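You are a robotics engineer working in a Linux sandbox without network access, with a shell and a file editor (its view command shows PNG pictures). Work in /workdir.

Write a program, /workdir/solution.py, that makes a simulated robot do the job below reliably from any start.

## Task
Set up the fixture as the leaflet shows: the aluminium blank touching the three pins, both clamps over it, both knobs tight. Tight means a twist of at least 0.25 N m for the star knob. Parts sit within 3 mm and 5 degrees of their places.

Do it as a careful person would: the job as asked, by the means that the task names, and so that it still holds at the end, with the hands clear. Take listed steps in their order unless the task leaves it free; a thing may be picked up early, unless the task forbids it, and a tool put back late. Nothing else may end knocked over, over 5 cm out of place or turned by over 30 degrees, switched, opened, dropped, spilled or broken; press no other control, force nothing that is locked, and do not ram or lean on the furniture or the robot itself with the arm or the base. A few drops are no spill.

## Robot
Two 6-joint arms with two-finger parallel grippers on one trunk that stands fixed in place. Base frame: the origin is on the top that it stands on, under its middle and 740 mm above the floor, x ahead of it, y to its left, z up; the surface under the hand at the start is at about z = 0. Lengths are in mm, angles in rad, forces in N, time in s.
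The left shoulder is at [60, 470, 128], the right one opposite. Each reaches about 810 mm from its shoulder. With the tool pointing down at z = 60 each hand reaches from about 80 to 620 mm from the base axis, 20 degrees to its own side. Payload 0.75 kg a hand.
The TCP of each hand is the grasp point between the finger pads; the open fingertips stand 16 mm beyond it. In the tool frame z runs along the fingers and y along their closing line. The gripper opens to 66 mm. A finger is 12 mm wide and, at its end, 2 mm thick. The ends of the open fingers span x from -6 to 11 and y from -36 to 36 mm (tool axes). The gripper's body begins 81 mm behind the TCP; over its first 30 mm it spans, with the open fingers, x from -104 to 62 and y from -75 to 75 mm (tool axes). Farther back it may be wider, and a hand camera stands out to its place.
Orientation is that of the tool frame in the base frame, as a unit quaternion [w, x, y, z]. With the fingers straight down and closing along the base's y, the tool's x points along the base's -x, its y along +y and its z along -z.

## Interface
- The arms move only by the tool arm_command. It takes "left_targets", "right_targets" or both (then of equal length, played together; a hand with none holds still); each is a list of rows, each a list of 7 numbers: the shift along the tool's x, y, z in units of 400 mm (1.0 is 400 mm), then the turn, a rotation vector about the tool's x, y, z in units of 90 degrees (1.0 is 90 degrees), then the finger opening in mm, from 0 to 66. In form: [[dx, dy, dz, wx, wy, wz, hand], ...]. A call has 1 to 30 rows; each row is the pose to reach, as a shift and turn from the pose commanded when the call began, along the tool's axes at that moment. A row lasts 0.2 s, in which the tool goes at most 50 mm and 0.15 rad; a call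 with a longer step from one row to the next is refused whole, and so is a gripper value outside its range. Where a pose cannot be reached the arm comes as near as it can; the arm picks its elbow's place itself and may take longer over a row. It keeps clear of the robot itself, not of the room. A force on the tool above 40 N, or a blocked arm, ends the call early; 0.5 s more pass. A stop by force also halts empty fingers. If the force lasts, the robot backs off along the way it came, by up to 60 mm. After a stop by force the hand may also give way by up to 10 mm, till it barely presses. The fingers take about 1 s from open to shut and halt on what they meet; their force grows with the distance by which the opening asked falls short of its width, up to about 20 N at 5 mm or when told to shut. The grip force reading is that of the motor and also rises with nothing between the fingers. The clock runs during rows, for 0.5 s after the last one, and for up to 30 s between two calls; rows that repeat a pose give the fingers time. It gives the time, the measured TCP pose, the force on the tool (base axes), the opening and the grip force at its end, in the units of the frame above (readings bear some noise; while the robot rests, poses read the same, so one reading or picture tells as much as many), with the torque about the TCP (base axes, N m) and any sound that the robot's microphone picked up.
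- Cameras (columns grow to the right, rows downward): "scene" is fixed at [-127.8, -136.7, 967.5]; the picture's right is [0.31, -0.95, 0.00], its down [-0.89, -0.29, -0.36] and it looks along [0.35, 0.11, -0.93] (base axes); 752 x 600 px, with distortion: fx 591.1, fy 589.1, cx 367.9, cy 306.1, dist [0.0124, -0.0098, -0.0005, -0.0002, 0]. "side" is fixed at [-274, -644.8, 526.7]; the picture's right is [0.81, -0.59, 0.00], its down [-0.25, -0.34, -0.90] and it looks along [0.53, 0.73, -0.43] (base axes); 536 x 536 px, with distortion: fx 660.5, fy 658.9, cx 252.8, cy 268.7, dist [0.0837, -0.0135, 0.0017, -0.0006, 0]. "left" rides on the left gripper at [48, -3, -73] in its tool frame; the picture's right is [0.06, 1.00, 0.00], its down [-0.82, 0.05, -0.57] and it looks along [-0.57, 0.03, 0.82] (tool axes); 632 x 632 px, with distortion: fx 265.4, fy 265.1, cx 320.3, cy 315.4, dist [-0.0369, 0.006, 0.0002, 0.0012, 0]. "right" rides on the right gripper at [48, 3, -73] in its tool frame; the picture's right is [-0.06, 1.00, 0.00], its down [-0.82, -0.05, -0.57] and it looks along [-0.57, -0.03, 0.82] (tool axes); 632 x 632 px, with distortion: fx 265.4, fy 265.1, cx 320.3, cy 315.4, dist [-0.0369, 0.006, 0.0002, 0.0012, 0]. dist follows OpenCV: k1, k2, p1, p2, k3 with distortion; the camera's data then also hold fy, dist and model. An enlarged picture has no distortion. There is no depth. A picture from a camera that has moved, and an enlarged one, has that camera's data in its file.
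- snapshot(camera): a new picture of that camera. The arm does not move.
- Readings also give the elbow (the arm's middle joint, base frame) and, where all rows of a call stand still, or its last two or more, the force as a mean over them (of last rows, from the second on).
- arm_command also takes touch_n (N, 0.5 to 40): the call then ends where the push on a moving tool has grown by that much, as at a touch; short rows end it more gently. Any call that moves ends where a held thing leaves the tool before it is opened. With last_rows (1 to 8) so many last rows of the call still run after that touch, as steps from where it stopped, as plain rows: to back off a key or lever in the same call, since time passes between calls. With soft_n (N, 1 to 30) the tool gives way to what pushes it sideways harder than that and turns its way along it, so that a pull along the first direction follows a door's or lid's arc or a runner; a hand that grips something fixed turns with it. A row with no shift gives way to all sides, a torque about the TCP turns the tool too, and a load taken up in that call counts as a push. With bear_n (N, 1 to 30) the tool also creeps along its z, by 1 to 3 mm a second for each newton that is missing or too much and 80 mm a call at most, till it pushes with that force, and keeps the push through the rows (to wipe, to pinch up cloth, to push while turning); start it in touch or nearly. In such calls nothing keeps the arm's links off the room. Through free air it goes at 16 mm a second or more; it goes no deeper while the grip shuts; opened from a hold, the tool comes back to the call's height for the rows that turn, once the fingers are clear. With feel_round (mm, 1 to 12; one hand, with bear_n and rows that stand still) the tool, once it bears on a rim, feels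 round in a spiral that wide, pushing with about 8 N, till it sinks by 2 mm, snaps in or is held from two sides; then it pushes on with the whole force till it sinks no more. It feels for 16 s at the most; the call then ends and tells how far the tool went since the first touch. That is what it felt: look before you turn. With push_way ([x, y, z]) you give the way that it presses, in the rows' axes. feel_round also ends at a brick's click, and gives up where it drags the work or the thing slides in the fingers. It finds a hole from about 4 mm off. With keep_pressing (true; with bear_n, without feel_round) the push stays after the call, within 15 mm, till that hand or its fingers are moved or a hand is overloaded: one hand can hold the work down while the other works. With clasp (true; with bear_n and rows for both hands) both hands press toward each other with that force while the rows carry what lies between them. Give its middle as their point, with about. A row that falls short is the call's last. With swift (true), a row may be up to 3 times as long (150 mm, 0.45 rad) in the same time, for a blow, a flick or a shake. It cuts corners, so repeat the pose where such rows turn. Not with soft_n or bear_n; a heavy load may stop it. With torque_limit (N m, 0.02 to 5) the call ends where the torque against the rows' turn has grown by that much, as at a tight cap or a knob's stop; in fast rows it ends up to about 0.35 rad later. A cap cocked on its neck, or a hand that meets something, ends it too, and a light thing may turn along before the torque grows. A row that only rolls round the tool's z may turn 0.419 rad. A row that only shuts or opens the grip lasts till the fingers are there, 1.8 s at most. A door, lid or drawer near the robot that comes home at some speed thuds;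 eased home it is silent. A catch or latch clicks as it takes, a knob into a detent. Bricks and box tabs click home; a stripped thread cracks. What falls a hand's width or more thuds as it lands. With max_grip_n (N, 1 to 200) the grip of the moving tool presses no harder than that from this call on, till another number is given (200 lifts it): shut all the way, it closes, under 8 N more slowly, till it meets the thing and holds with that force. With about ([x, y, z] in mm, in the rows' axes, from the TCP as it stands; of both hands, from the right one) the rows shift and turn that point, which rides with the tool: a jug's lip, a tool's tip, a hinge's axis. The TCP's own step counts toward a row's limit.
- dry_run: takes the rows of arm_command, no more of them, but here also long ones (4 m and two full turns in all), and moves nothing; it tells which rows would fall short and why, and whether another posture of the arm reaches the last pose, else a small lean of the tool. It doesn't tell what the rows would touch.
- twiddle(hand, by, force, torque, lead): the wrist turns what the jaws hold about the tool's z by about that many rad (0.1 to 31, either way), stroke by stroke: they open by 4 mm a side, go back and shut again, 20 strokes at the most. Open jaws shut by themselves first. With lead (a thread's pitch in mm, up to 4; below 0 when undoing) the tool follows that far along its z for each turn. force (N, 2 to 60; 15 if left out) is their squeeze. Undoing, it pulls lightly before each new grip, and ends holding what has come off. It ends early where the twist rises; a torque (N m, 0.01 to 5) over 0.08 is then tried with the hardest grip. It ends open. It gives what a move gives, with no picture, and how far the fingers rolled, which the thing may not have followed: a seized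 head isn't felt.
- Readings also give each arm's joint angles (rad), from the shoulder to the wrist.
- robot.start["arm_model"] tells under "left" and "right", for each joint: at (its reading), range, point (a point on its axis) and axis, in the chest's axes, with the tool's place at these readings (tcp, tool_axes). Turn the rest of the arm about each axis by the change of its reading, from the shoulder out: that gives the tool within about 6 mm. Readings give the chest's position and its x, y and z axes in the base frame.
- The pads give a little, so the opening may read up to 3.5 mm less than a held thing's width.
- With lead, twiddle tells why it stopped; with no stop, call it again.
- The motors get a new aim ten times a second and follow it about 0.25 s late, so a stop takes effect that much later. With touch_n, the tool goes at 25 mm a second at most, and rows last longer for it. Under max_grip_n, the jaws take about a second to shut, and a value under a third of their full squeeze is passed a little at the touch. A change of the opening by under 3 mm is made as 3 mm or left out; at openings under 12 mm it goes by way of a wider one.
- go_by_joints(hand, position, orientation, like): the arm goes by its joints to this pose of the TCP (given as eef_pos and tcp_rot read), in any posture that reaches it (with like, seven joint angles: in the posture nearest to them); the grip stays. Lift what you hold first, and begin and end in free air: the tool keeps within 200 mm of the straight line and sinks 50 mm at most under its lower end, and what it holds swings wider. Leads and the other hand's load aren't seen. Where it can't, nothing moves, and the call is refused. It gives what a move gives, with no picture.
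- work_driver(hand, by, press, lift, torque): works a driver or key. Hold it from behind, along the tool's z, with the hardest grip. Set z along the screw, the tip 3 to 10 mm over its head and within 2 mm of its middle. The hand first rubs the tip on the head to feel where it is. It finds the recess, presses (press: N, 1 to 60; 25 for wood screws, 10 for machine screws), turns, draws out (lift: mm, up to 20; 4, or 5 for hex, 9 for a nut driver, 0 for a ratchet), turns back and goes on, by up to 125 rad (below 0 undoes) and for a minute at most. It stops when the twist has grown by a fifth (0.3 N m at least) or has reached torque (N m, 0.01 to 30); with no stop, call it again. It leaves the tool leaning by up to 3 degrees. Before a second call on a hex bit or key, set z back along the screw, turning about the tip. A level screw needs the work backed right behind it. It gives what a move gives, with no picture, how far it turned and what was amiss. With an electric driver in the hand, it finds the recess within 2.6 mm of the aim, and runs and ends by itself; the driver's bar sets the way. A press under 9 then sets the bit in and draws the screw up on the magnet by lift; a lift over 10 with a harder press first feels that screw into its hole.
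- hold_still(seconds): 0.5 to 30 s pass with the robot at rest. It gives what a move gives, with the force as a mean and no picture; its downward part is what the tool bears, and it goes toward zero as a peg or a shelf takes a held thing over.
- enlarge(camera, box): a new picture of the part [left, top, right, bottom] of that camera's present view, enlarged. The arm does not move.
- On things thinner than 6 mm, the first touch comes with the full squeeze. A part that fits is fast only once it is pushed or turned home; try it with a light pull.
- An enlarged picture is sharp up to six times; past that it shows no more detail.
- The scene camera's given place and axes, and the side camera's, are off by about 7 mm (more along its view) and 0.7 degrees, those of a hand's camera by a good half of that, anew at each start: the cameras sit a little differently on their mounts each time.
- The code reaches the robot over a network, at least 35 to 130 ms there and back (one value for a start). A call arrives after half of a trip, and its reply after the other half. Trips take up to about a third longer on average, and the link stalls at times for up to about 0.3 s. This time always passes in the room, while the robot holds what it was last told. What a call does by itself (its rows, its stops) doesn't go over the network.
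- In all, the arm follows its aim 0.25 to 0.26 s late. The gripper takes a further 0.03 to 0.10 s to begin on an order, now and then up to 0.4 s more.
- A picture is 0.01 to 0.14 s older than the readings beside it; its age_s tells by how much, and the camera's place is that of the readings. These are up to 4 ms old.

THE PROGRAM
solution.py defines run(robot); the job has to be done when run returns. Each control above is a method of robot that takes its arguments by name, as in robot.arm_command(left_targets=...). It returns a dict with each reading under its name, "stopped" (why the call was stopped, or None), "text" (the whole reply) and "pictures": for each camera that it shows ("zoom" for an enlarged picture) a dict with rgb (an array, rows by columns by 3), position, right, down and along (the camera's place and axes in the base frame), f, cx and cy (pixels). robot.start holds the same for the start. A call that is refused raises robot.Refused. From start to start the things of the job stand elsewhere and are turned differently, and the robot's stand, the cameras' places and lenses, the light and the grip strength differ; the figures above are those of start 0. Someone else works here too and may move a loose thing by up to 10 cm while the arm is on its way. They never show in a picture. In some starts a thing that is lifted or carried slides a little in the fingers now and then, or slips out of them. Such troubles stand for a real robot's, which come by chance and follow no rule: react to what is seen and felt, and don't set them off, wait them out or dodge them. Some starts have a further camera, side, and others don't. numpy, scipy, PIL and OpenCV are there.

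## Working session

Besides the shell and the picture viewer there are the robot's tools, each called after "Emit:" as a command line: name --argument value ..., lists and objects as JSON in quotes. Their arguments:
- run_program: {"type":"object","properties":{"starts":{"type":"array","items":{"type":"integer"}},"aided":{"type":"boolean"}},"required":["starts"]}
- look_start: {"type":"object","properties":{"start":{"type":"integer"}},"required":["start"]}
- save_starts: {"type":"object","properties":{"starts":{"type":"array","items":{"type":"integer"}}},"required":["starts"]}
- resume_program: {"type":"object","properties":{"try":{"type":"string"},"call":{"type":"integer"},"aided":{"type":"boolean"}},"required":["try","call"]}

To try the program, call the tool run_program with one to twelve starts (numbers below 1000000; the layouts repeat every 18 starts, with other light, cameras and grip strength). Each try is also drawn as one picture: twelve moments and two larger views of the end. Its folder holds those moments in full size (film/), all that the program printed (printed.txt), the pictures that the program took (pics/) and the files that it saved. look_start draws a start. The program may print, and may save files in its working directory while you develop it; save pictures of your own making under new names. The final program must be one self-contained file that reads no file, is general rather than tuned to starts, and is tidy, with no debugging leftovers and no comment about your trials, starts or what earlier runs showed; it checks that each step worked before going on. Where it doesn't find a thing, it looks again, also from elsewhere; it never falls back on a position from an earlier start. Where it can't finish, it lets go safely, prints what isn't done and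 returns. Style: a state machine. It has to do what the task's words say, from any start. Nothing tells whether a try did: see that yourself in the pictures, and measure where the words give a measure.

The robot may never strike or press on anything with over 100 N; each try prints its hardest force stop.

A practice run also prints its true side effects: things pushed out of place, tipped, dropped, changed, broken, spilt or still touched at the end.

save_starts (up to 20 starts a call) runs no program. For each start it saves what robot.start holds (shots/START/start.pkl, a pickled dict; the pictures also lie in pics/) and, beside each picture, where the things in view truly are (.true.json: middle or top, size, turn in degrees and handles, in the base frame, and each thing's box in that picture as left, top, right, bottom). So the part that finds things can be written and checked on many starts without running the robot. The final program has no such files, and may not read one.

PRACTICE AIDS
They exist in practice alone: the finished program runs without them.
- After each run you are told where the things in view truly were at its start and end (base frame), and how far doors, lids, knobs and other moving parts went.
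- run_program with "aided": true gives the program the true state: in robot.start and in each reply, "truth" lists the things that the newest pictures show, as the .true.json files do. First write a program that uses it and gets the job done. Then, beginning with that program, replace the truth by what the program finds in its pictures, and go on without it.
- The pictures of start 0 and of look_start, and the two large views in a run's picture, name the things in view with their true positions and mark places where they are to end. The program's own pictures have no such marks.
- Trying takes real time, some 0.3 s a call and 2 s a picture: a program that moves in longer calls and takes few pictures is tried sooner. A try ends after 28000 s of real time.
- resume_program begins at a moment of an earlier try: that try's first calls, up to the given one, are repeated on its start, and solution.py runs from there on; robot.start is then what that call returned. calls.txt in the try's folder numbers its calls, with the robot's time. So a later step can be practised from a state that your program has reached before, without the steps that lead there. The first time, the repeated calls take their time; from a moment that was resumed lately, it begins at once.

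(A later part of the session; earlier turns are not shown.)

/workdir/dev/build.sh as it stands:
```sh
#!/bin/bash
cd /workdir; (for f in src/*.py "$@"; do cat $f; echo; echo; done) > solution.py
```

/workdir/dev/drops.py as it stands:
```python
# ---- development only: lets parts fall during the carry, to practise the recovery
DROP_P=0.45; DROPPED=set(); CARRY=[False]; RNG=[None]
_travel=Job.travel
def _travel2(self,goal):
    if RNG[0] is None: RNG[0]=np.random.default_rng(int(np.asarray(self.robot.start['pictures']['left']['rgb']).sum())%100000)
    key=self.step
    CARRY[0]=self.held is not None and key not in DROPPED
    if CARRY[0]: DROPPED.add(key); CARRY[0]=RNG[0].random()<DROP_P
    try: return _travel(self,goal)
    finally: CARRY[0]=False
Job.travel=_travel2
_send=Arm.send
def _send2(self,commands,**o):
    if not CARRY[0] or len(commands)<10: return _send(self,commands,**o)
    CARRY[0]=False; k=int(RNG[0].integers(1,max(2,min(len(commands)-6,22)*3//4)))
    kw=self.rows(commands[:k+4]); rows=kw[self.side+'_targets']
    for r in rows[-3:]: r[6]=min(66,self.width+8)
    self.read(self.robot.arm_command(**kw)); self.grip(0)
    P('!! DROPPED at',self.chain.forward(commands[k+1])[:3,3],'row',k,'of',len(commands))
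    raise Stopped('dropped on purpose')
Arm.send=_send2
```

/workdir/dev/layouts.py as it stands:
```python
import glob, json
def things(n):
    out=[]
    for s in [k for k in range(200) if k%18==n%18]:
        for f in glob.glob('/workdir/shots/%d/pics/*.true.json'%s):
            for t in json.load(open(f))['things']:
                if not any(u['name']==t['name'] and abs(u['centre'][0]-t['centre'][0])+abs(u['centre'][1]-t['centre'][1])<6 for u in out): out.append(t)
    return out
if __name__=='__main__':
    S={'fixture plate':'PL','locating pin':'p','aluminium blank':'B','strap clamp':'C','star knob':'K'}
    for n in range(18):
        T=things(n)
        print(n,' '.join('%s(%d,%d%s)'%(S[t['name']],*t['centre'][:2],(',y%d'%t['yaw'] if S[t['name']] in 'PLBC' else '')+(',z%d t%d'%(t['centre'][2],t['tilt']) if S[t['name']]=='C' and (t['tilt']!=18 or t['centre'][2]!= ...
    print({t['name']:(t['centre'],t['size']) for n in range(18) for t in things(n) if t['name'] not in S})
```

```bash
cd /workdir && cat src/70_job.py
```

```text
# ---------------------------------------------------------------- the state machine

SURVEYS = ([(300, 170, 280), (430, 250, 280), (150, 250, 280)],
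           [(370, 350, 240), (390, 90, 240), (270, 90, 240), (170, 150, 240), (230, 320, 240)])
TIGHT = 0.36                                        # N m, with a margin over what is asked
MOST_TROUBLES, MOST_GRASPS, MOST_SURVEYS = 14, 18, 4        # for each step


class State(enum.Enum):
    SURVEY = "look the table over"
    CALIBRATE = "calibrate the arms on the plate"
    NEXT = "turn to the next step"
    LOCATE = "take a close look at a part"
    GRASP = "pick the part up"
    RELAY = "put it down where it is easier to take"
    SEAT = "put it in its place"
    VERIFY = "see whether it sits well"
    TIGHTEN = "screw the knob down"
    RECOVER = "get back to a safe state"
    CHECK = "look the whole fixture over"
    GIVE_UP = "let go"
    DONE = "done"


class Job:
    """Each state is a method of its name that returns the next state, or raises Trouble."""

    def __init__(self, robot):
        self.robot, self.arms = robot, [Arm(robot, side) for side in ("left", "right")]
        self.rig, self.terrain = Rig(self.arms), Terrain(self.arms)
        self.planner = Planner(self.arms, self.rig, self.terrain)
        self.arm, self.step, self.calibrated = self.arms[0], None, []
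        self.done = {}                              # the finished steps, with their parts' poses on the plate
        self.shots, self.hints = [], {}             # the last survey, and where it suggests parts of each kind
        self.snags = []                             # the places where a part could not be taken since then
        self.find = self.plan = None                # the part to take, and how
        self.held = None                            # its pose in the tool frame, while it is held
        self.left_at = None                         # its pose on the plate, once it has been let go there
        self.tight, self.shunned, self.trouble = False, [], None
        self.troubles = self.grasps = self.surveys = 0

    def run(self):
        state = State.SURVEY
        while state is not State.DONE:
            try:
                state = getattr(self, state.name.lower())()
            except (Trouble, self.robot.Refused) as trouble:
                self.trouble, self.troubles = trouble, self.troubles + 1
                state = (State.DONE if state is State.GIVE_UP
                         else State.RECOVER if self.troubles <= MOST_TROUBLES else State.GIVE_UP)
        for step in STEPS:
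            if step not in self.done:
                print(f"Not done: {step.name}" + (f" ({self.trouble})" if step is self.step else ""))

    # ------------------------------------------------------------ states

    def survey(self):
        if self.surveys == MOST_SURVEYS:
            self.trouble = Trouble("the plate or the part was not found")
            return State.GIVE_UP
        stops, self.surveys = SURVEYS[self.surveys % 2], self.surveys + 1
        self.shots, self.hints, self.snags = [], {}, []
        for arm in sorted(self.arms, key=lambda arm: arm is not self.arm):
            self.arm = arm
            arm.grip(OPEN)
            for stop in [pose((x, arm.sign * y, z), down(0)) for x, y, z in stops] + [arm.parking]:
                self.travel(stop) if self.calibrated else arm.go(stop)
                self.shots.append(Shot(arm))
                if arm not in self.calibrated:
                    self.rig.see_fingers(arm, self.shots[-1].picture)
                self.sight_plate(self.shots[-1])
        if self.rig.plate is None:
            return State.SURVEY
        self.map_survey()
        return State.CALIBRATE

    def calibrate(self):
        for arm in self.arms[::-1]:
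            if arm not in self.calibrated:
                self.use(arm)
                sightings = [self.sight_plate(self.look_at(self.rig.plate[:3, 3], distance, roll))
                             for distance, roll in ((140, 0), (100, 1.4), (100, -1.4))]
                if sum(sighting is not None for sighting in sightings) < 2:
                    return State.SURVEY
                self.calibrated.append(arm)
                self.map_survey()
        return State.NEXT

    def next(self):
        step = next((step for step in STEPS if step not in self.done), None)
        if step is not self.step:
            self.step, self.left_at, self.tight, self.shunned = step, None, False, []
            self.troubles = self.grasps = self.surveys = 0
        return State.CHECK if step is None else State.LOCATE

    def locate(self):
        kind, hints = self.step.kind, self.hints_of(self.step.kind)
        if not hints:
            return State.SURVEY
        place = hints.pop(0)
        self.use(min(self.arms, key=lambda arm: stretch(arm, place[:2]) + (arm is not self.arm)))
        self.arm.grip(OPEN)
        shot = self.look_at(place, 115, np.clip(self.arm.q[5], -1.5, 1.5))
        finds = self.loose_parts(shot, kind, place, 170)
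        plain = [find for find in finds if find.score > PLAIN]
        if not plain:
            hints[:0] = [find.place for find in finds[:1] if find.score > 0.45 and length(find.place - place) > 30]
            return State.LOCATE
        self.find = min(plain, key=lambda find: length(find.place - place))
        hints[:] = [hint for hint in hints if length(hint - self.find.place) > 40]
        self.terrain.see(shot.view(), self.fixture() + [(kind.body, self.find.pose)], self.find.place)
        return State.GRASP

    def grasp(self):
        kind, self.grasps = self.step.kind, self.grasps + 1
        if self.grasps > MOST_GRASPS:
            return State.GIVE_UP
        self.terrain.build(self.fixture())
        self.plan = plan = self.planner.grasp(self.step, self.find, self.shunned)
        if plan is None:
            raise Trouble("there is no way to take the part to its place")
        arm, grip = plan.arm, plan.grip
        self.use(arm)
        arm.grip(plan.opening)
        self.shunned.append(plan)
        for _ in range(3):
            self.travel(self.hover(plan.goal, carry(plan.part, kind.body.corners)))
            finds = self.loose_parts(Shot(arm), kind, self.find.place, 45)
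            if not finds or finds[0].score < PLAIN - 0.1:
                raise Trouble("the part is not where it was")
            self.find, before = finds[0], plan.goal
            plan.follow(self.find, self.planner.floor(self.find.place))
            change = step_between(before, plan.goal)
            if length(change[3:]) > 15 * DEG or length(change[:3]) > 25 or abs(change[2]) > 8:
                self.shunned.remove(plan)
                return State.GRASP
            if length(change[:2]) < 4:
                break
        above = up(plan.goal, (arm.tool - plan.goal)[2, 3])
        arm.settle(above, within=1.2)
        if arm.press(up(plan.goal, 1), lag=5) > 3:
            raise Trouble("the fingers came down on something")
        arm.settle(plan.goal, within=0.9)
        arm.grip(0)
        if not grip.fits(arm.width):
            raise Trouble("the fingers did not close on the part")
        self.held = inverse(arm.tool) @ plan.part
        arm.go(up(arm.tool, 20), pace=CAREFUL)
        self.sight_load(Shot(arm))
        self.shunned.remove(plan)
        self.find = None
        return State.SEAT if plan.direct else State.RELAY

    def relay(self):
        arm, plan, kind = self.arm, self.plan, self.step.kind
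        for _ in range(4):
            place = self.planner.put_down(arm, self.step, plan.grip, self.held, plan.stances, plan.receiver)
            if place is None:
                raise Trouble("there is no room to put the part down")
            self.travel(up(place @ inverse(self.held), 25))
            shot = Shot(arm)
            self.sight_load(shot)
            middle = carry(place, kind.middle)
            self.terrain.see(shot.view([(kind.body, shot.tool @ self.held)], 3), self.fixture(), middle)
            self.terrain.build(self.fixture())
            goal = place @ inverse(self.held)
            if (self.terrain.space[cells(middle)] > kind.radius
                    and self.planner.effort(arm, up(goal, 3), plan.grip.release) < math.inf):
                break
        arm.settle(up(goal, 10), within=0.8)
        arm.press(up(goal, -8), lag=4)
        self.let_go()
        self.hints_of(kind).insert(0, middle)
        return State.LOCATE

    def seat(self):
        arm, step = self.arm, self.step
        seats = self.planner.seats(arm, step, self.plan.grip, self.held)
        seat = next((seat for _, seat in seats[:4] if arm.reaches(self.rig.plate @ seat @ inverse(self.held))), None)
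        if seat is None:
            return State.RELAY
        near = shifted(seat, [3, -3, 0]) if step.kind is BLANK else seat
        self.travel(up(self.rig.plate @ near @ inverse(self.held), step.entry + 17))
        goal, tip = self.sight_seat(near)
        if length((goal - arm.tool)[:2, 3]) > 12:
            return State.SEAT
        arm.settle(up(goal, step.entry + 8), tip, 1.0)
        for aside in (0, 0, X, -X, Y, -Y):
            goal, tip = self.sight_seat(near)
            goal = shifted(goal, aside)
            arm.settle(up(goal, step.entry + 3), tip)
            depth = -0.5 if step.kind is BLANK else 3
            if arm.press(up(goal, step.entry - 5), tip) < 2 and arm.press(up(goal, -depth), tip) < depth + 3:
                break
            arm.ease()
            arm.go(up(arm.tool, (goal - arm.tool)[2, 3] + step.entry + 7), pace=SLOW)
        else:
            raise Trouble("the part does not go into its place")
        if step.kind is BLANK:
            self.slide_home(shifted(goal, self.rig.plate[:3, :3] @ (seat - near)[:3, 3]))
        self.left_at = seat
        self.let_go()
        return State.VERIFY

    def verify(self):
        step, seat = self.step, self.left_at
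        seen = self.sight_seated(Shot(self.arm), step, seat)
        if seen is None:
            seen = self.sight_seated(self.look_at(carry(self.rig.plate, seat[:3, 3]), 100, 0), step, seat)
        if seen is not None and step.kind is KNOB:
            self.left_at = level(*seat[:2, 3], np.clip(seen[2, 3], CLAMP_HEIGHT, THREAD_START), yaw_of(seen))
            if not self.tight:
                return State.TIGHTEN
            if seen[2, 3] > CLAMP_HEIGHT + 4.5:
                self.tight = False
                raise Trouble("the knob is stiff but not down")
        if seen is not None and (step.kind is KNOB or step.sits_well(seat, seen)):
            self.done[step] = seat
            self.terrain.build(self.fixture())
            return State.NEXT
        self.left_at, self.tight = None, False
        self.hints_of(step.kind).insert(0, carry(self.rig.plate, seat[:3, 3]))
        if seen is None:
            raise Trouble("the part is not in its place")
        self.find = Find(step.kind, "upright", self.rig.plate @ seen, PROPPED, 1.0)
        return State.GRASP

    def tighten(self):
        arm, sixth = self.arm, math.pi / 3
        low, high = self.planner.free_rolls(arm, self.screwing_pose(self.rig.plate))
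        if high - low < 1.5 * sixth:
            raise Trouble("there is no room to turn the knob")
        arm.grip(SCREWING.opening)
        friction, turned, stiff = 0.1, 0.0, False
        while not self.tight:
            if turned > 65:
                raise Trouble("the knob turns without getting tight")
            back = int(arm.q[5] > high - 0.9) if stiff else math.floor((arm.q[5] - low) / sixth)
            self.take_knob(-back * sixth)
            start = arm.q[5]
            if stiff:
                self.tight, stiff = self.wrench(friction, min(high, start + 0.9)), False
            else:
                try:
                    arm.roll(high - start, torque_limit=0.3)
                    friction = float(np.clip(arm.twist, 0.08, 0.2))
                except Stopped:
                    stiff = True
            angle = arm.q[5] - start
            drop = min(angle / (2 * math.pi) * THREAD_LEAD, self.left_at[2, 3] - CLAMP_HEIGHT)
            self.left_at, turned = self.left_at @ level(0, 0, -drop, -angle), turned + max(angle, 2)
            arm.grip(SCREWING.opening)
        self.left_at[2, 3] = CLAMP_HEIGHT
        arm.go(up(arm.tool, 45), pace=CAREFUL)
        return State.VERIFY

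    def recover(self):
        arm = self.arm
        if self.held is not None and self.plan.grip.fits(arm.width):
            arm.go(up(arm.tool, 30), pace=CAREFUL)
            return State.RELAY
        if self.held is not None or self.find is not None:
            place = arm.tool[:3, 3] * [1, 1, 0] if self.held is not None else self.find.place
            self.hints_of(self.step.kind).insert(0, place)
            self.snags += [place] * (self.held is None)
        self.held = self.find = None
        arm.grip(min(max(arm.width + 12, arm.opening), OPEN))
        arm.go(self.planner.at_height(arm, arm.tool, max(arm.tool[2, 3], 100)), pace=CAREFUL)
        if len(self.calibrated) < len(self.arms):
            return State.SURVEY
        return State.NEXT if self.left_at is None else State.VERIFY

    def check(self):
        doubts = list(STEPS)
        for roll in (0, 1.5, -1.5):
            shot = self.look_at(self.rig.plate[:3, 3], 120, roll)
            doubts = [step for step in doubts if (seen := self.sight_seated(shot, step, self.done[step])) is None
                      or not step.sits_well(self.done[step], seen, 3.0)]
            if not doubts:
                break
        for step in doubts:
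            print(f"In doubt: {step.name}")
        self.travel(self.arm.parking)
        return State.DONE

    def give_up(self):
        arm = self.arm
        if self.held is not None:
            arm.press(up(arm.tool, -arm.tool[2, 3]), lag=4)
            self.let_go()
        arm.grip(OPEN)
        self.travel(arm.parking)
        return State.DONE

    # ------------------------------------------------------------ moves

    def use(self, arm):
        """Makes this the working arm, and parks the other."""
        if arm is not self.arm:
            self.travel(self.arm.parking)
            self.arm = arm

    def travel(self, goal):
        arm, loaded = self.arm, self.held is not None
        load = carry(self.held, self.step.kind.body.frame(6)) if loaded else np.zeros((0, 3))
        for _ in range(3):
            miss = step_between(arm.tool, goal)
            if length(miss[:3]) < 6 and length(miss[3:]) < 3 * DEG:
                return
            arm.go(*self.planner.route(arm, goal, load), pace=CARRYING if loaded else FAST)
        if length((goal - arm.tool)[:3, 3]) > 20:
            raise Trouble("the arm does not get there")

    def hover(self, goal, corners):
        """The goal, raised till the fingertips clear the part with these corners and any clutter."""
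        return up(goal, max(corners[:, 2].max(), CLUTTER_HEIGHT) + 13 - lowest(goal, self.arm.opening))

    def let_go(self):
        arm, self.held = self.arm, None
        arm.ease()
        arm.grip(self.plan.grip.release)
        arm.go(up(arm.tool, 50), pace=CAREFUL)

    def slide_home(self, home):
        """Slides the blank against the two pins and then against the third, and leans on them lightly."""
        self.arm.ease()
        for x, y in ((3, 0), (0, 1), (-2, 2), (-2, 2), (-2, 2), (-1, 1)):
            self.arm.go(shifted(home, self.rig.plate[:3, :3] @ [x, y, 0.5]), pace=SLOW)

    def screwing_pose(self, plate):
        """The tool's pose on the knob, with the roll that is nearest to its present one."""
        poses = [plate @ self.left_at @ spin @ inverse(SCREWING.held) for spin in KNOB.spins]
        return min(poses, key=lambda T: abs(self.arm.chain.backward(T)[0][5] - self.arm.q[5]))

    def take_knob(self, roll):
        """Rolls the open hand by that much, centres it on the knob and shuts it."""
        arm = self.arm
        if roll:
            arm.roll(roll)
        plate = self.sight_plate(Shot(arm), [(KNOB.body, self.rig.plate @ self.left_at)])
        goal = self.screwing_pose(self.rig.plate if plate is None else plate)
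        if (arm.tool - goal)[2, 3] > 10:
            arm.settle(up(goal, 20), within=1.2)
        arm.settle(goal, within=0.9)
        arm.grip(0)
        if not SCREWING.fits(arm.width):
            raise Trouble("the fingers did not close on the knob's flats")

    def wrench(self, friction, limit):
        """Turns the knob on in short steps, till it is tight or pries the fingers apart. Tells if it is tight."""
        arm, width, most = self.arm, self.arm.width, 0.0
        while arm.q[5] < limit and most < TIGHT and arm.width < width + 1.2:
            arm.roll(0.07)
            most = max(most, arm.twist - friction)
        return most > 0.8 * TIGHT

    # ------------------------------------------------------------ looks

    def fixture(self, plate=None, without=None):
        """The solids of the plate and of what is on it."""
        plate = self.rig.plate if plate is None else plate
        return [(PLATE.body, plate), (STUD_RODS, plate)] + [
            (step.kind.body, plate @ seat) for step, seat in self.done.items() if step is not without]

    def map_survey(self):
        self.terrain.clutter[:] = True
        for shot in self.shots:
            self.terrain.see(shot.view(), self.fixture())
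        self.terrain.build(self.fixture())

    def look_at(self, place, distance, roll):
        goal = self.planner.viewpoint(self.arm, place, distance, roll)
        if goal is None:
            raise Trouble("there is nowhere to look from")
        self.travel(goal)
        return Shot(self.arm)

    def loose_parts(self, shot, kind, near=None, within=math.inf):
        """The parts of that kind in the shot, other than those in place and those in the leaflets' pictures."""
        def wanted(place):
            return (((place[:2] > WORK_AREA[0]) & (place[:2] < WORK_AREA[1])).all()
                    and self.terrain.height(place) < 70 and (near is None or length((place - near)[:2]) < within))

        view = shot.view(self.fixture()[0 if kind is KNOB else 2:], 2.0)
        finds = find_parts(view, kind, self.planner.floor, wanted)
        if near is not None and all(find.score < PLAIN for find in finds):
            finds += find_parts(view, kind, self.planner.floor, wanted, split=True)
        for find in finds:
            find.score -= 0.05 * sum(length(find.place - snag) < 25 for snag in self.snags)
        return sorted(finds, key=lambda find: -find.score)

    def hints_of(self, kind):
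        """The places that are still to be tried for such a part, the likeliest first."""
        if kind not in self.hints:
            self.hints[kind] = []
            finds = [find for shot in self.shots for find in self.loose_parts(shot, kind)]
            for find in sorted(finds, key=lambda find: -find.score):
                if find.score > 0.4 and all(length(find.place - hint) > 35 for hint in self.hints[kind]):
                    self.hints[kind].append(find.place)
        return self.hints[kind]

    def sight_plate(self, shot, covers=()):
        """Where the shot, which has to be the newest, shows the plate; None if it does not."""
        def fitted(guess):
            view = shot.view([*covers, *self.fixture(guess)[1:]])
            return fit(view, PLATE, guess, spread(5, 5, 2, 2), (5, 3, 1.5, 0.8, 0.5))

        sightings = [fitted(self.rig.plate)] if shot.arm in self.calibrated else []
        if not sightings or sightings[0].score < 0.7:
            guess = find_plate(shot.view(covers))
            sightings += [] if guess is None else [fitted(guess)]
        seen = max(sightings, key=lambda sighting: sighting.score, default=None)
        if seen is None or seen.score < 0.6 or seen.count < 80:
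            return None
        from_tool = inverse(shot.tool) @ seen.pose
        self.rig.see_plate(shot.arm, seen)
        return shot.tool @ from_tool

    def sight_load(self, shot):
        """Finds how the part lies in the fingers, where it may have slid."""
        kind, view = self.step.kind, shot.view()
        if not self.plan.grip.fits(shot.width):
            raise Trouble("the part has slipped out")
        view.camera = shot.arm.mount
        pivot, sigma = carry(inverse(self.held), PINCH), np.r_[3, 1, 3, np.array([0.5, 1, 0.5]) * kind.wobble]
        seen = fit(view, kind, self.held, sigma, pivot=pivot)
        if seen.score < 0.65:
            starts = [pose(PINCH + [x, 0, z], turn(Y * lean * DEG)) @ pose(-PINCH) @ self.held
                      for x, z, lean in itertools.product((-5, 0, 5), (0, 5), (-20, 0, 20))]
            seen = max([seen] + [fit(view, kind, T, sigma, pivot=pivot) for T in starts],
                       key=lambda other: (1 + other.score) * overlap(view, kind, other.pose) + 0.25 * (other is seen))
        if seen.score < 0.35:
            raise Trouble("the part is not seen in the fingers")
        self.held = seen.pose

    def sight_seat(self, seat):
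        """The tool pose that takes the held part to the seat, and the part's tip in the tool frame."""
        shot = Shot(self.arm)
        self.sight_load(shot)
        plate = self.sight_plate(shot, [(self.step.kind.body, shot.tool @ self.held)])
        goal = (self.rig.plate if plate is None else plate) @ seat @ inverse(self.held)
        return goal, carry(self.held, self.step.tip)

    def sight_seated(self, shot, step, seat):
        """The pose on the plate of the part that should be at the seat; None if it is not seen there."""
        kind = step.kind
        plate = self.sight_plate(shot, [(kind.body, self.rig.plate @ seat)])
        plate = self.rig.plate if plate is None else plate
        higher = [(solid, T) for solid, T in self.fixture(plate, step)[2:]
                  if carry(T, solid.corners)[:, 2].max() > carry(plate @ seat, kind.body.corners)[:, 2].max() + 2]
        view = shot.view(higher)
        if kind is KNOB:
            starts = [plate @ level(*seat[:2, 3], z, yaw_of(seat) + yaw * DEG)
                      for z in (CLAMP_HEIGHT, THREAD_START) for yaw in (0, 20, 40)]
            seen = max((fit(view, kind, T, spread(0.5, 3, 1, 8), pivot=kind.middle) for T in starts),
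                       key=Sighting.matched)
            there = coloured_share(view, kind, seen.pose, is_red) < 0.15
        else:
            seen = fit(view, kind, plate @ seat, spread(3, 3, 1, 4), (5, 3, 1.5, 0.8, 0.5), pivot=kind.middle)
            there = coloured_share(view, kind, seen.pose, kind.shade) > 0.5 and seen.score > 0.3
        return inverse(plate) @ seen.pose if there else None


def run(robot):
    Job(robot).run()
```

```bash
cd /workdir && cat dev/trace.py; python3 dev/layouts.py | head -60
```

```text
# ---- development tracing
import pickle, time as _time, traceback as _tb
np.set_printoptions(precision=1,suppress=True,linewidth=200)
LOG=[]; REPLAY=None; KEEP=True
def P(*a):
    with open('out.txt','a') as f: print('[%d]'%(len(LOG)-1),*a,file=f)
def deg(s): s=np.array(s,float); s[3:]/=DEG; return s
def _pack(r):
    if not r.get('pictures'): return r
    return {**r,'pictures':{k:{**p,'rgb':cv2.imencode('.png',np.asarray(p['rgb']))[1].tobytes()} for k,p in r['pictures'].items()}}
def _unpack(r):
    if not r.get('pictures'): return r
    return {**r,'pictures':{k:{**p,'rgb':cv2.imdecode(np.frombuffer(p['rgb'],np.uint8),1)} for k,p in r['pictures'].items()}}
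class Rec:
    def __init__(s,r):
        s._r=r; s.Refused=r.Refused
        if not LOG: s.start=r.start; LOG.append(('start',{},_pack(s.start)))
    def __getattr__(s,n):
        def g(**kw):
            try: r=getattr(s._r,n)(**kw)
            except s.Refused as e: LOG.append(('refused',kw,{})); raise
            LOG.append((n,kw,_pack(r) if n=='snapshot' else {**r,'pictures':{}}))
            if n=='snapshot':
                for p in r['pictures'].values(): p['_t']=len(LOG)-1
            if r.get('stopped'): P('STOPPED',r['stopped'][:110])
            if n=='dry_run' and 'fall short' in r['text']: P('dry',r['text'][:150].replace('\n',' '))
            if n=='arm_command' and 'out of reach' in r['text']: P('SHORT',r['text'][r['text'].index('out of reach'):][:160].replace('\n',' '))
            return r
        return g
import io, zlib
CHECKS=[]
class _Out(pickle.Pickler):
    def persistent_id(s,o):
        if isinstance(o,type) and globals().get(o.__name__) is o and o.__name__!='Rotation': return ('name',o.__name__)
        if isinstance(o,Rec): return ('robot',0)
        if isinstance(o,Kind): return ('name',NAMES[o].upper())
        if isinstance(o,Step): return ('step',STEPS.index(o))
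        if isinstance(o,dict) and '_t' in o: return ('pic',o['_t'])
        if isinstance(o,np.ndarray) and o.dtype==np.float32 and o.size>1e5: return ('none',0)
class _In(pickle.Unpickler):
    def persistent_load(s,p):
        k,v=p
        if k=='pic': return {**list(_unpack(LOG[v][2])['pictures'].values())[0],'_t':v}
        return globals()[v] if k=='name' else s.robot if k=='robot' else STEPS[v] if k=='step' else None
def checkpoint(job,name):
    f=io.BytesIO(); _Out(f).dump({**job.__dict__,'trouble':None}); CHECKS.append((len(LOG)-1,name,zlib.compress(f.getvalue(),1)))
def restore(robot,folder,call,name=None):
    LOG[:]=pickle.load(open('/workdir/runs/%s/log.pkl'%folder,'rb'))[:call+1]
    _,name,data=[c for c in pickle.load(open('/workdir/runs/%s/checks.pkl'%folder,'rb')) if c[0]==call and name in (None,c[1])][0]
    rec=Rec(robot); rec.start=_unpack(LOG[0][2]); job=Job(rec)
    u=_In(io.BytesIO(zlib.decompress(data))); u.robot=rec; job.__dict__.update(u.load())
    job.terrain.robot=Terrain(job.arms).robot
    if job.rig.plate is not None: job.terrain.build(job.fixture())
    def first(): del job.survey; return State[name.upper()]
    job.survey=first
    return job
NAMES={PIN:'pin',BLANK:'blank',CLAMP:'clamp',KNOB:'knob',PLATE:'plate'}
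def note(view,items,name,zoom=1.3):
    im=(255*(view.rgb[:,:,::-1]/255)**0.75).astype(np.uint8)
    im=cv2.resize(im,None,fx=zoom,fy=zoom,interpolation=cv2.INTER_CUBIC)
    for k,T in items:
        for p in (view.project(carry(T,outline(view,k,T)[0]))+0.5)*zoom-0.5:
            if np.abs(p).max()<5000: cv2.circle(im,tuple(np.int32(p*16)),11,(0,255,0),-1,cv2.LINE_AA,4)
    cv2.imwrite('n%04d_%s.jpg'%(len(LOG)-1,name),im[:int(im.shape[0]*0.7)])
def wrap_method(cls,name,after):
    f=getattr(cls,name)
    def g(self,*a,**k):
        n=len(LOG); r=f(self,*a,**k); after(self,r,len(LOG)-n,*a,**k); return r
    setattr(cls,name,g)
def _state(name):
    f=getattr(Job,name)
    def g(self):
        t=[l[2]['time_s'] for l in LOG[-30:] if 'time_s' in l[2]]
        P('==',name.upper(),self.step.name if self.step else '',self.arm.side,'t=%d'%(t[-1] if t else 0))
        checkpoint(self,name)
        try: return f(self)
        except Exception as e: P('!!',type(e).__name__,str(e)[:150]); raise
    setattr(Job,name,g)
for _s in State:
    if _s is not State.DONE: _state(_s.name.lower())
def _parts(self,r,n,shot,kind,near=None,within=None):
    P(' parts',NAMES[kind],[(f.rest,*np.round(f.place).astype(int).tolist(),round(float(f.score),2),'P'*(f.sigma is PROPPED)) for f in r if f.score>0.4][:4])
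    if near is not None: note(shot.view(),[(kind,f.pose) for f in r[:2]],'find')
    VIEWS.append(dict(call=len(LOG)-1,shot=_shot(shot),kind=NAMES[kind],near=near,within=within,plate=self.rig.plate,done={s.name:T for s,T in self.done.items()}))
VIEWS=[]
def _shot(shot): return dict(index=shot.picture['_t'],side=shot.arm.side,tool=shot.tool,mount=shot.arm.mount,width=shot.width)
wrap_method(Job,'loose_parts',_parts)
_fit=fit; FITS=[]
def fit(view,kind,start,*a,**k):
    r=_fit(view,kind,start,*a,**k); FITS.append((view,kind,start,r)); del FITS[:-30]; return r
def _load(self,r,n,shot):
    view,kind,start,seen=[f for f in FITS if f[3].pose is self.held][-1]
    P(' load %.2f'%seen.score,deg(step_between(start,seen.pose)),'vs plan',deg(step_between(self.plan.grip.held,seen.pose)),'w',shot.width); note(view,[(kind,seen.pose)],'load')
wrap_method(Job,'sight_load',_load)
def _seated(self,r,n,shot,step,seat):
    view,kind,start,seen=max(FITS[-6:],key=lambda f:f[3].matched()) if step.kind is KNOB else FITS[-1]
    P(' seated',step.name,'%.2f'%seen.score,'share %.2f'%coloured_share(view,kind,seen.pose,is_red if kind is KNOB else kind.shade),deg(step_between(start,seen.pose)),'z %.1f'%(r[2,3] if r is not None else 0),None if r is None else step.sits_well(seat,r)); note(view,[(kind,seen.pose)],'seated_'+NAMES[kind])
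wrap_method(Job,'sight_seated',_seated)
_sp=Rig.see_plate
def _see_plate(self,arm,seen):
    P(' plate %.2f'%seen.score,seen.count,deg(step_between(self.plate,seen.pose)) if self.plate is not None else seen.pose[:3,3]); _sp(self,arm,seen)
Rig.see_plate=_see_plate
wrap_method(Job,'sight_plate',lambda self,r,n,*a:r is None and P(' no plate'))
wrap_method(Rig,'see_fingers',lambda self,r,n,*a:P(' fingers',r))
wrap_method(Arm,'press',lambda self,r,n,goal,tip=PINCH,**k:P(' press',n,carry(self.tool,tip)-carry(goal,tip),'strain %.1f'%self.strain,'F',self.force))
wrap_method(Arm,'settle',lambda self,r,n,goal,tip=PINCH,within=0:P(' settle',n,carry(self.tool,tip)-carry(goal,tip)))
wrap_method(Arm,'roll',lambda self,r,n,angle,**k:P(' roll %.2f -> %.2f twist %.2f w %.1f'%(angle,self.q[5],self.twist,self.width),self.force))
def _plan(self,r,n,*a):
    global LASTFIND; LASTFIND=a[1]
    if r: P(' plan',r.arm.side,'direct' if r.direct else 'relay','w',r.grip.width,'o',r.opening,'c',r.grip.cost,'tilt %d'%(angle_between(r.goal[:3,2],-Z)/DEG),'at',r.goal[:3,3],'q',r.arm.chain.backward(r.goal)[0],'effort %.1f'%self.effort(r.arm,r.goal,r.opening))
wrap_method(Planner,'grasp',_plan)
wrap_method(Planner,'route',lambda self,r,n,arm,goal,load:len(load) and P(' route',np.array([T[:3,3] for T in r[::2]]).round().astype(int).tolist()))
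wrap_method(Planner,'put_down',lambda self,r,n,*a:P(' put down',None if r is None else (r[:3,3],r[2,:3])))
def _map(self,r,n):
    t=self.terrain; cv2.imwrite('map%04d.png'%len(LOG),np.dstack([np.clip(t.firm[2]+40,0,255),np.clip(t.loose[2]+40,0,255),np.clip(t.loose[2]+40,0,255)])[::-1,::-1].astype(np.uint8))
wrap_method(Job,'map_survey',_map)
def run(robot):
    global JOB
    t0=_time.process_time()
    try: JOB=restore(robot,*REPLAY) if REPLAY else Job(Rec(robot)); JOB.run()
    except Exception: P(_tb.format_exc())
    P('cpu %.0f'%(_time.process_time()-t0)); pickle.dump(LOG,open('log.pkl','wb')); pickle.dump(VIEWS,open('views.pkl','wb')); pickle.dump(CHECKS,open('checks.pkl','wb'))
0 PL(238,61,y-34) p(200,271) p(485,238) p(440,218) B(423,89,y-107) C(402,-211,y86) C(128,-132,y-67) K(453,-90) K(320,-271)
1 PL(238,50,y-90) p(121,142) p(383,184) p(254,272) B(358,336,y129) C(361,-160,y88) C(84,44,y134) K(414,-56) K(328,-104)
2 PL(370,-39,y104) p(172,156) p(132,25) p(118,244) B(341,185,y76) C(122,-92,y-177) C(87,-173,y68) K(221,-49) K(405,-383)
3 PL(243,-62,y-174) p(297,112) p(192,145) p(309,54) B(397,159,y77) C(361,-275,y68) C(154,-223,y77,z12 t26) K(432,-95) K(441,-211)
4 PL(317,-2,y-19) p(148,183) p(150,-9) p(134,108) B(368,261,y-130) C(123,-86,y-162) C(185,-353,y164) K(302,-292) K(394,-162)
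5 PL(223,-57,y-43) p(250,237) p(259,142) p(279,200) B(365,181,y-168) C(371,-401,y-2) C(149,-274,y-113,z11 t11) K(404,-187) K(357,-274)
6 PL(288,50,y-90) p(306,363) p(127,125) p(134,-57) B(468,321,y-8) C(415,10,y123) C(418,-195,y-3) K(334,198) K(423,-106)
7 PL(363,76,y170) p(190,315) p(433,224) p(421,274) B(338,290,y-63) C(135,129,y174) C(346,-176,y-89,z12 t90) K(323,-211) K(369,-267)
8 PL(270,-11,y175) p(206,341) p(151,254) p(471,-29) B(348,218,y-55) C(513,-264,y-54) C(399,-211,y-21) K(343,-374) K(125,-139)
9 PL(193,29,y12) p(146,157) p(202,347) p(344,-89) B(355,206,y93) C(391,-289,y4) C(268,-315,y-130) K(139,-224) K(307,-213)
10 PL(351,-47,y109) p(213,-75) p(183,20) p(329,205) B(404,213,y101) C(148,-237,y117) C(427,-238,y177) K(181,-327) K(147,-114)
11 PL(288,50,y-90) p(378,221) p(320,190) p(162,93) B(417,342,y-131) C(445,66,y-178) C(297,-346,y-146) K(382,-188) K(449,-13)
12 PL(269,-33,y89) p(123,-120) p(428,154) p(435,-185) B(351,246,y-103) C(249,-365,y-64) C(389,-363,y-169) K(177,-251) K(406,-98)
13 PL(288,-50,y-90) p(164,212) p(422,203) p(403,137) B(318,149,y-93) C(141,-80,y-161) C(450,-60,y-167) K(420,-367) K(372,-284)
14 PL(207,-54,y79) p(185,179) p(76,-49) p(466,49) B(104,235,y92) C(330,-350,y170) C(416,-436,y-171) K(394,17) K(466,-281)
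15 PL(288,50,y-90) p(433,195) p(144,231) p(206,378) B(348,296,y107) C(432,68,y141) C(315,-246,y-34) K(443,-31) K(167,-149)
16 PL(288,100,y-90) p(494,397) p(217,426) p(120,137) B(380,337,y-177) C(426,157,y-165) C(322,-100,y-47,z15 t18) K(402,5) K(130,-7)
17 PL(288,-50,y-90) p(162,184) p(116,-58) p(451,-89) B(367,172,y118) C(146,-130,y107) C(400,-295,y82) K(361,-200) K(58,-281)
{'clamp rest': ([275.0, -245.0, 14.0], [104.0, 88.0, 28.0]), 'pin rack': ([248.0, 160.0, 9.0], [136.0, 40.0, 18.0]), 'fixture leaflet': ([601.0, 42.0, 133.0], [420.0, 193.0, 265.0]), 'brass thumb nut': ([328.0, 380.0, 8.0], [24.0, 24.0, 15.0]), 'flanged bush': ([248.0, 380.0, 11.0], [33.0, 33.0, 21.0]), 'steel roller': ([268.0, 611.0, 20.0], [12.0, 12.0, 22.0])}
```

```bash
cd /workdir && dev/build.sh dev/trace.py dev/drops.py && python3 -c "import solution"
```

```text
(no output)
```

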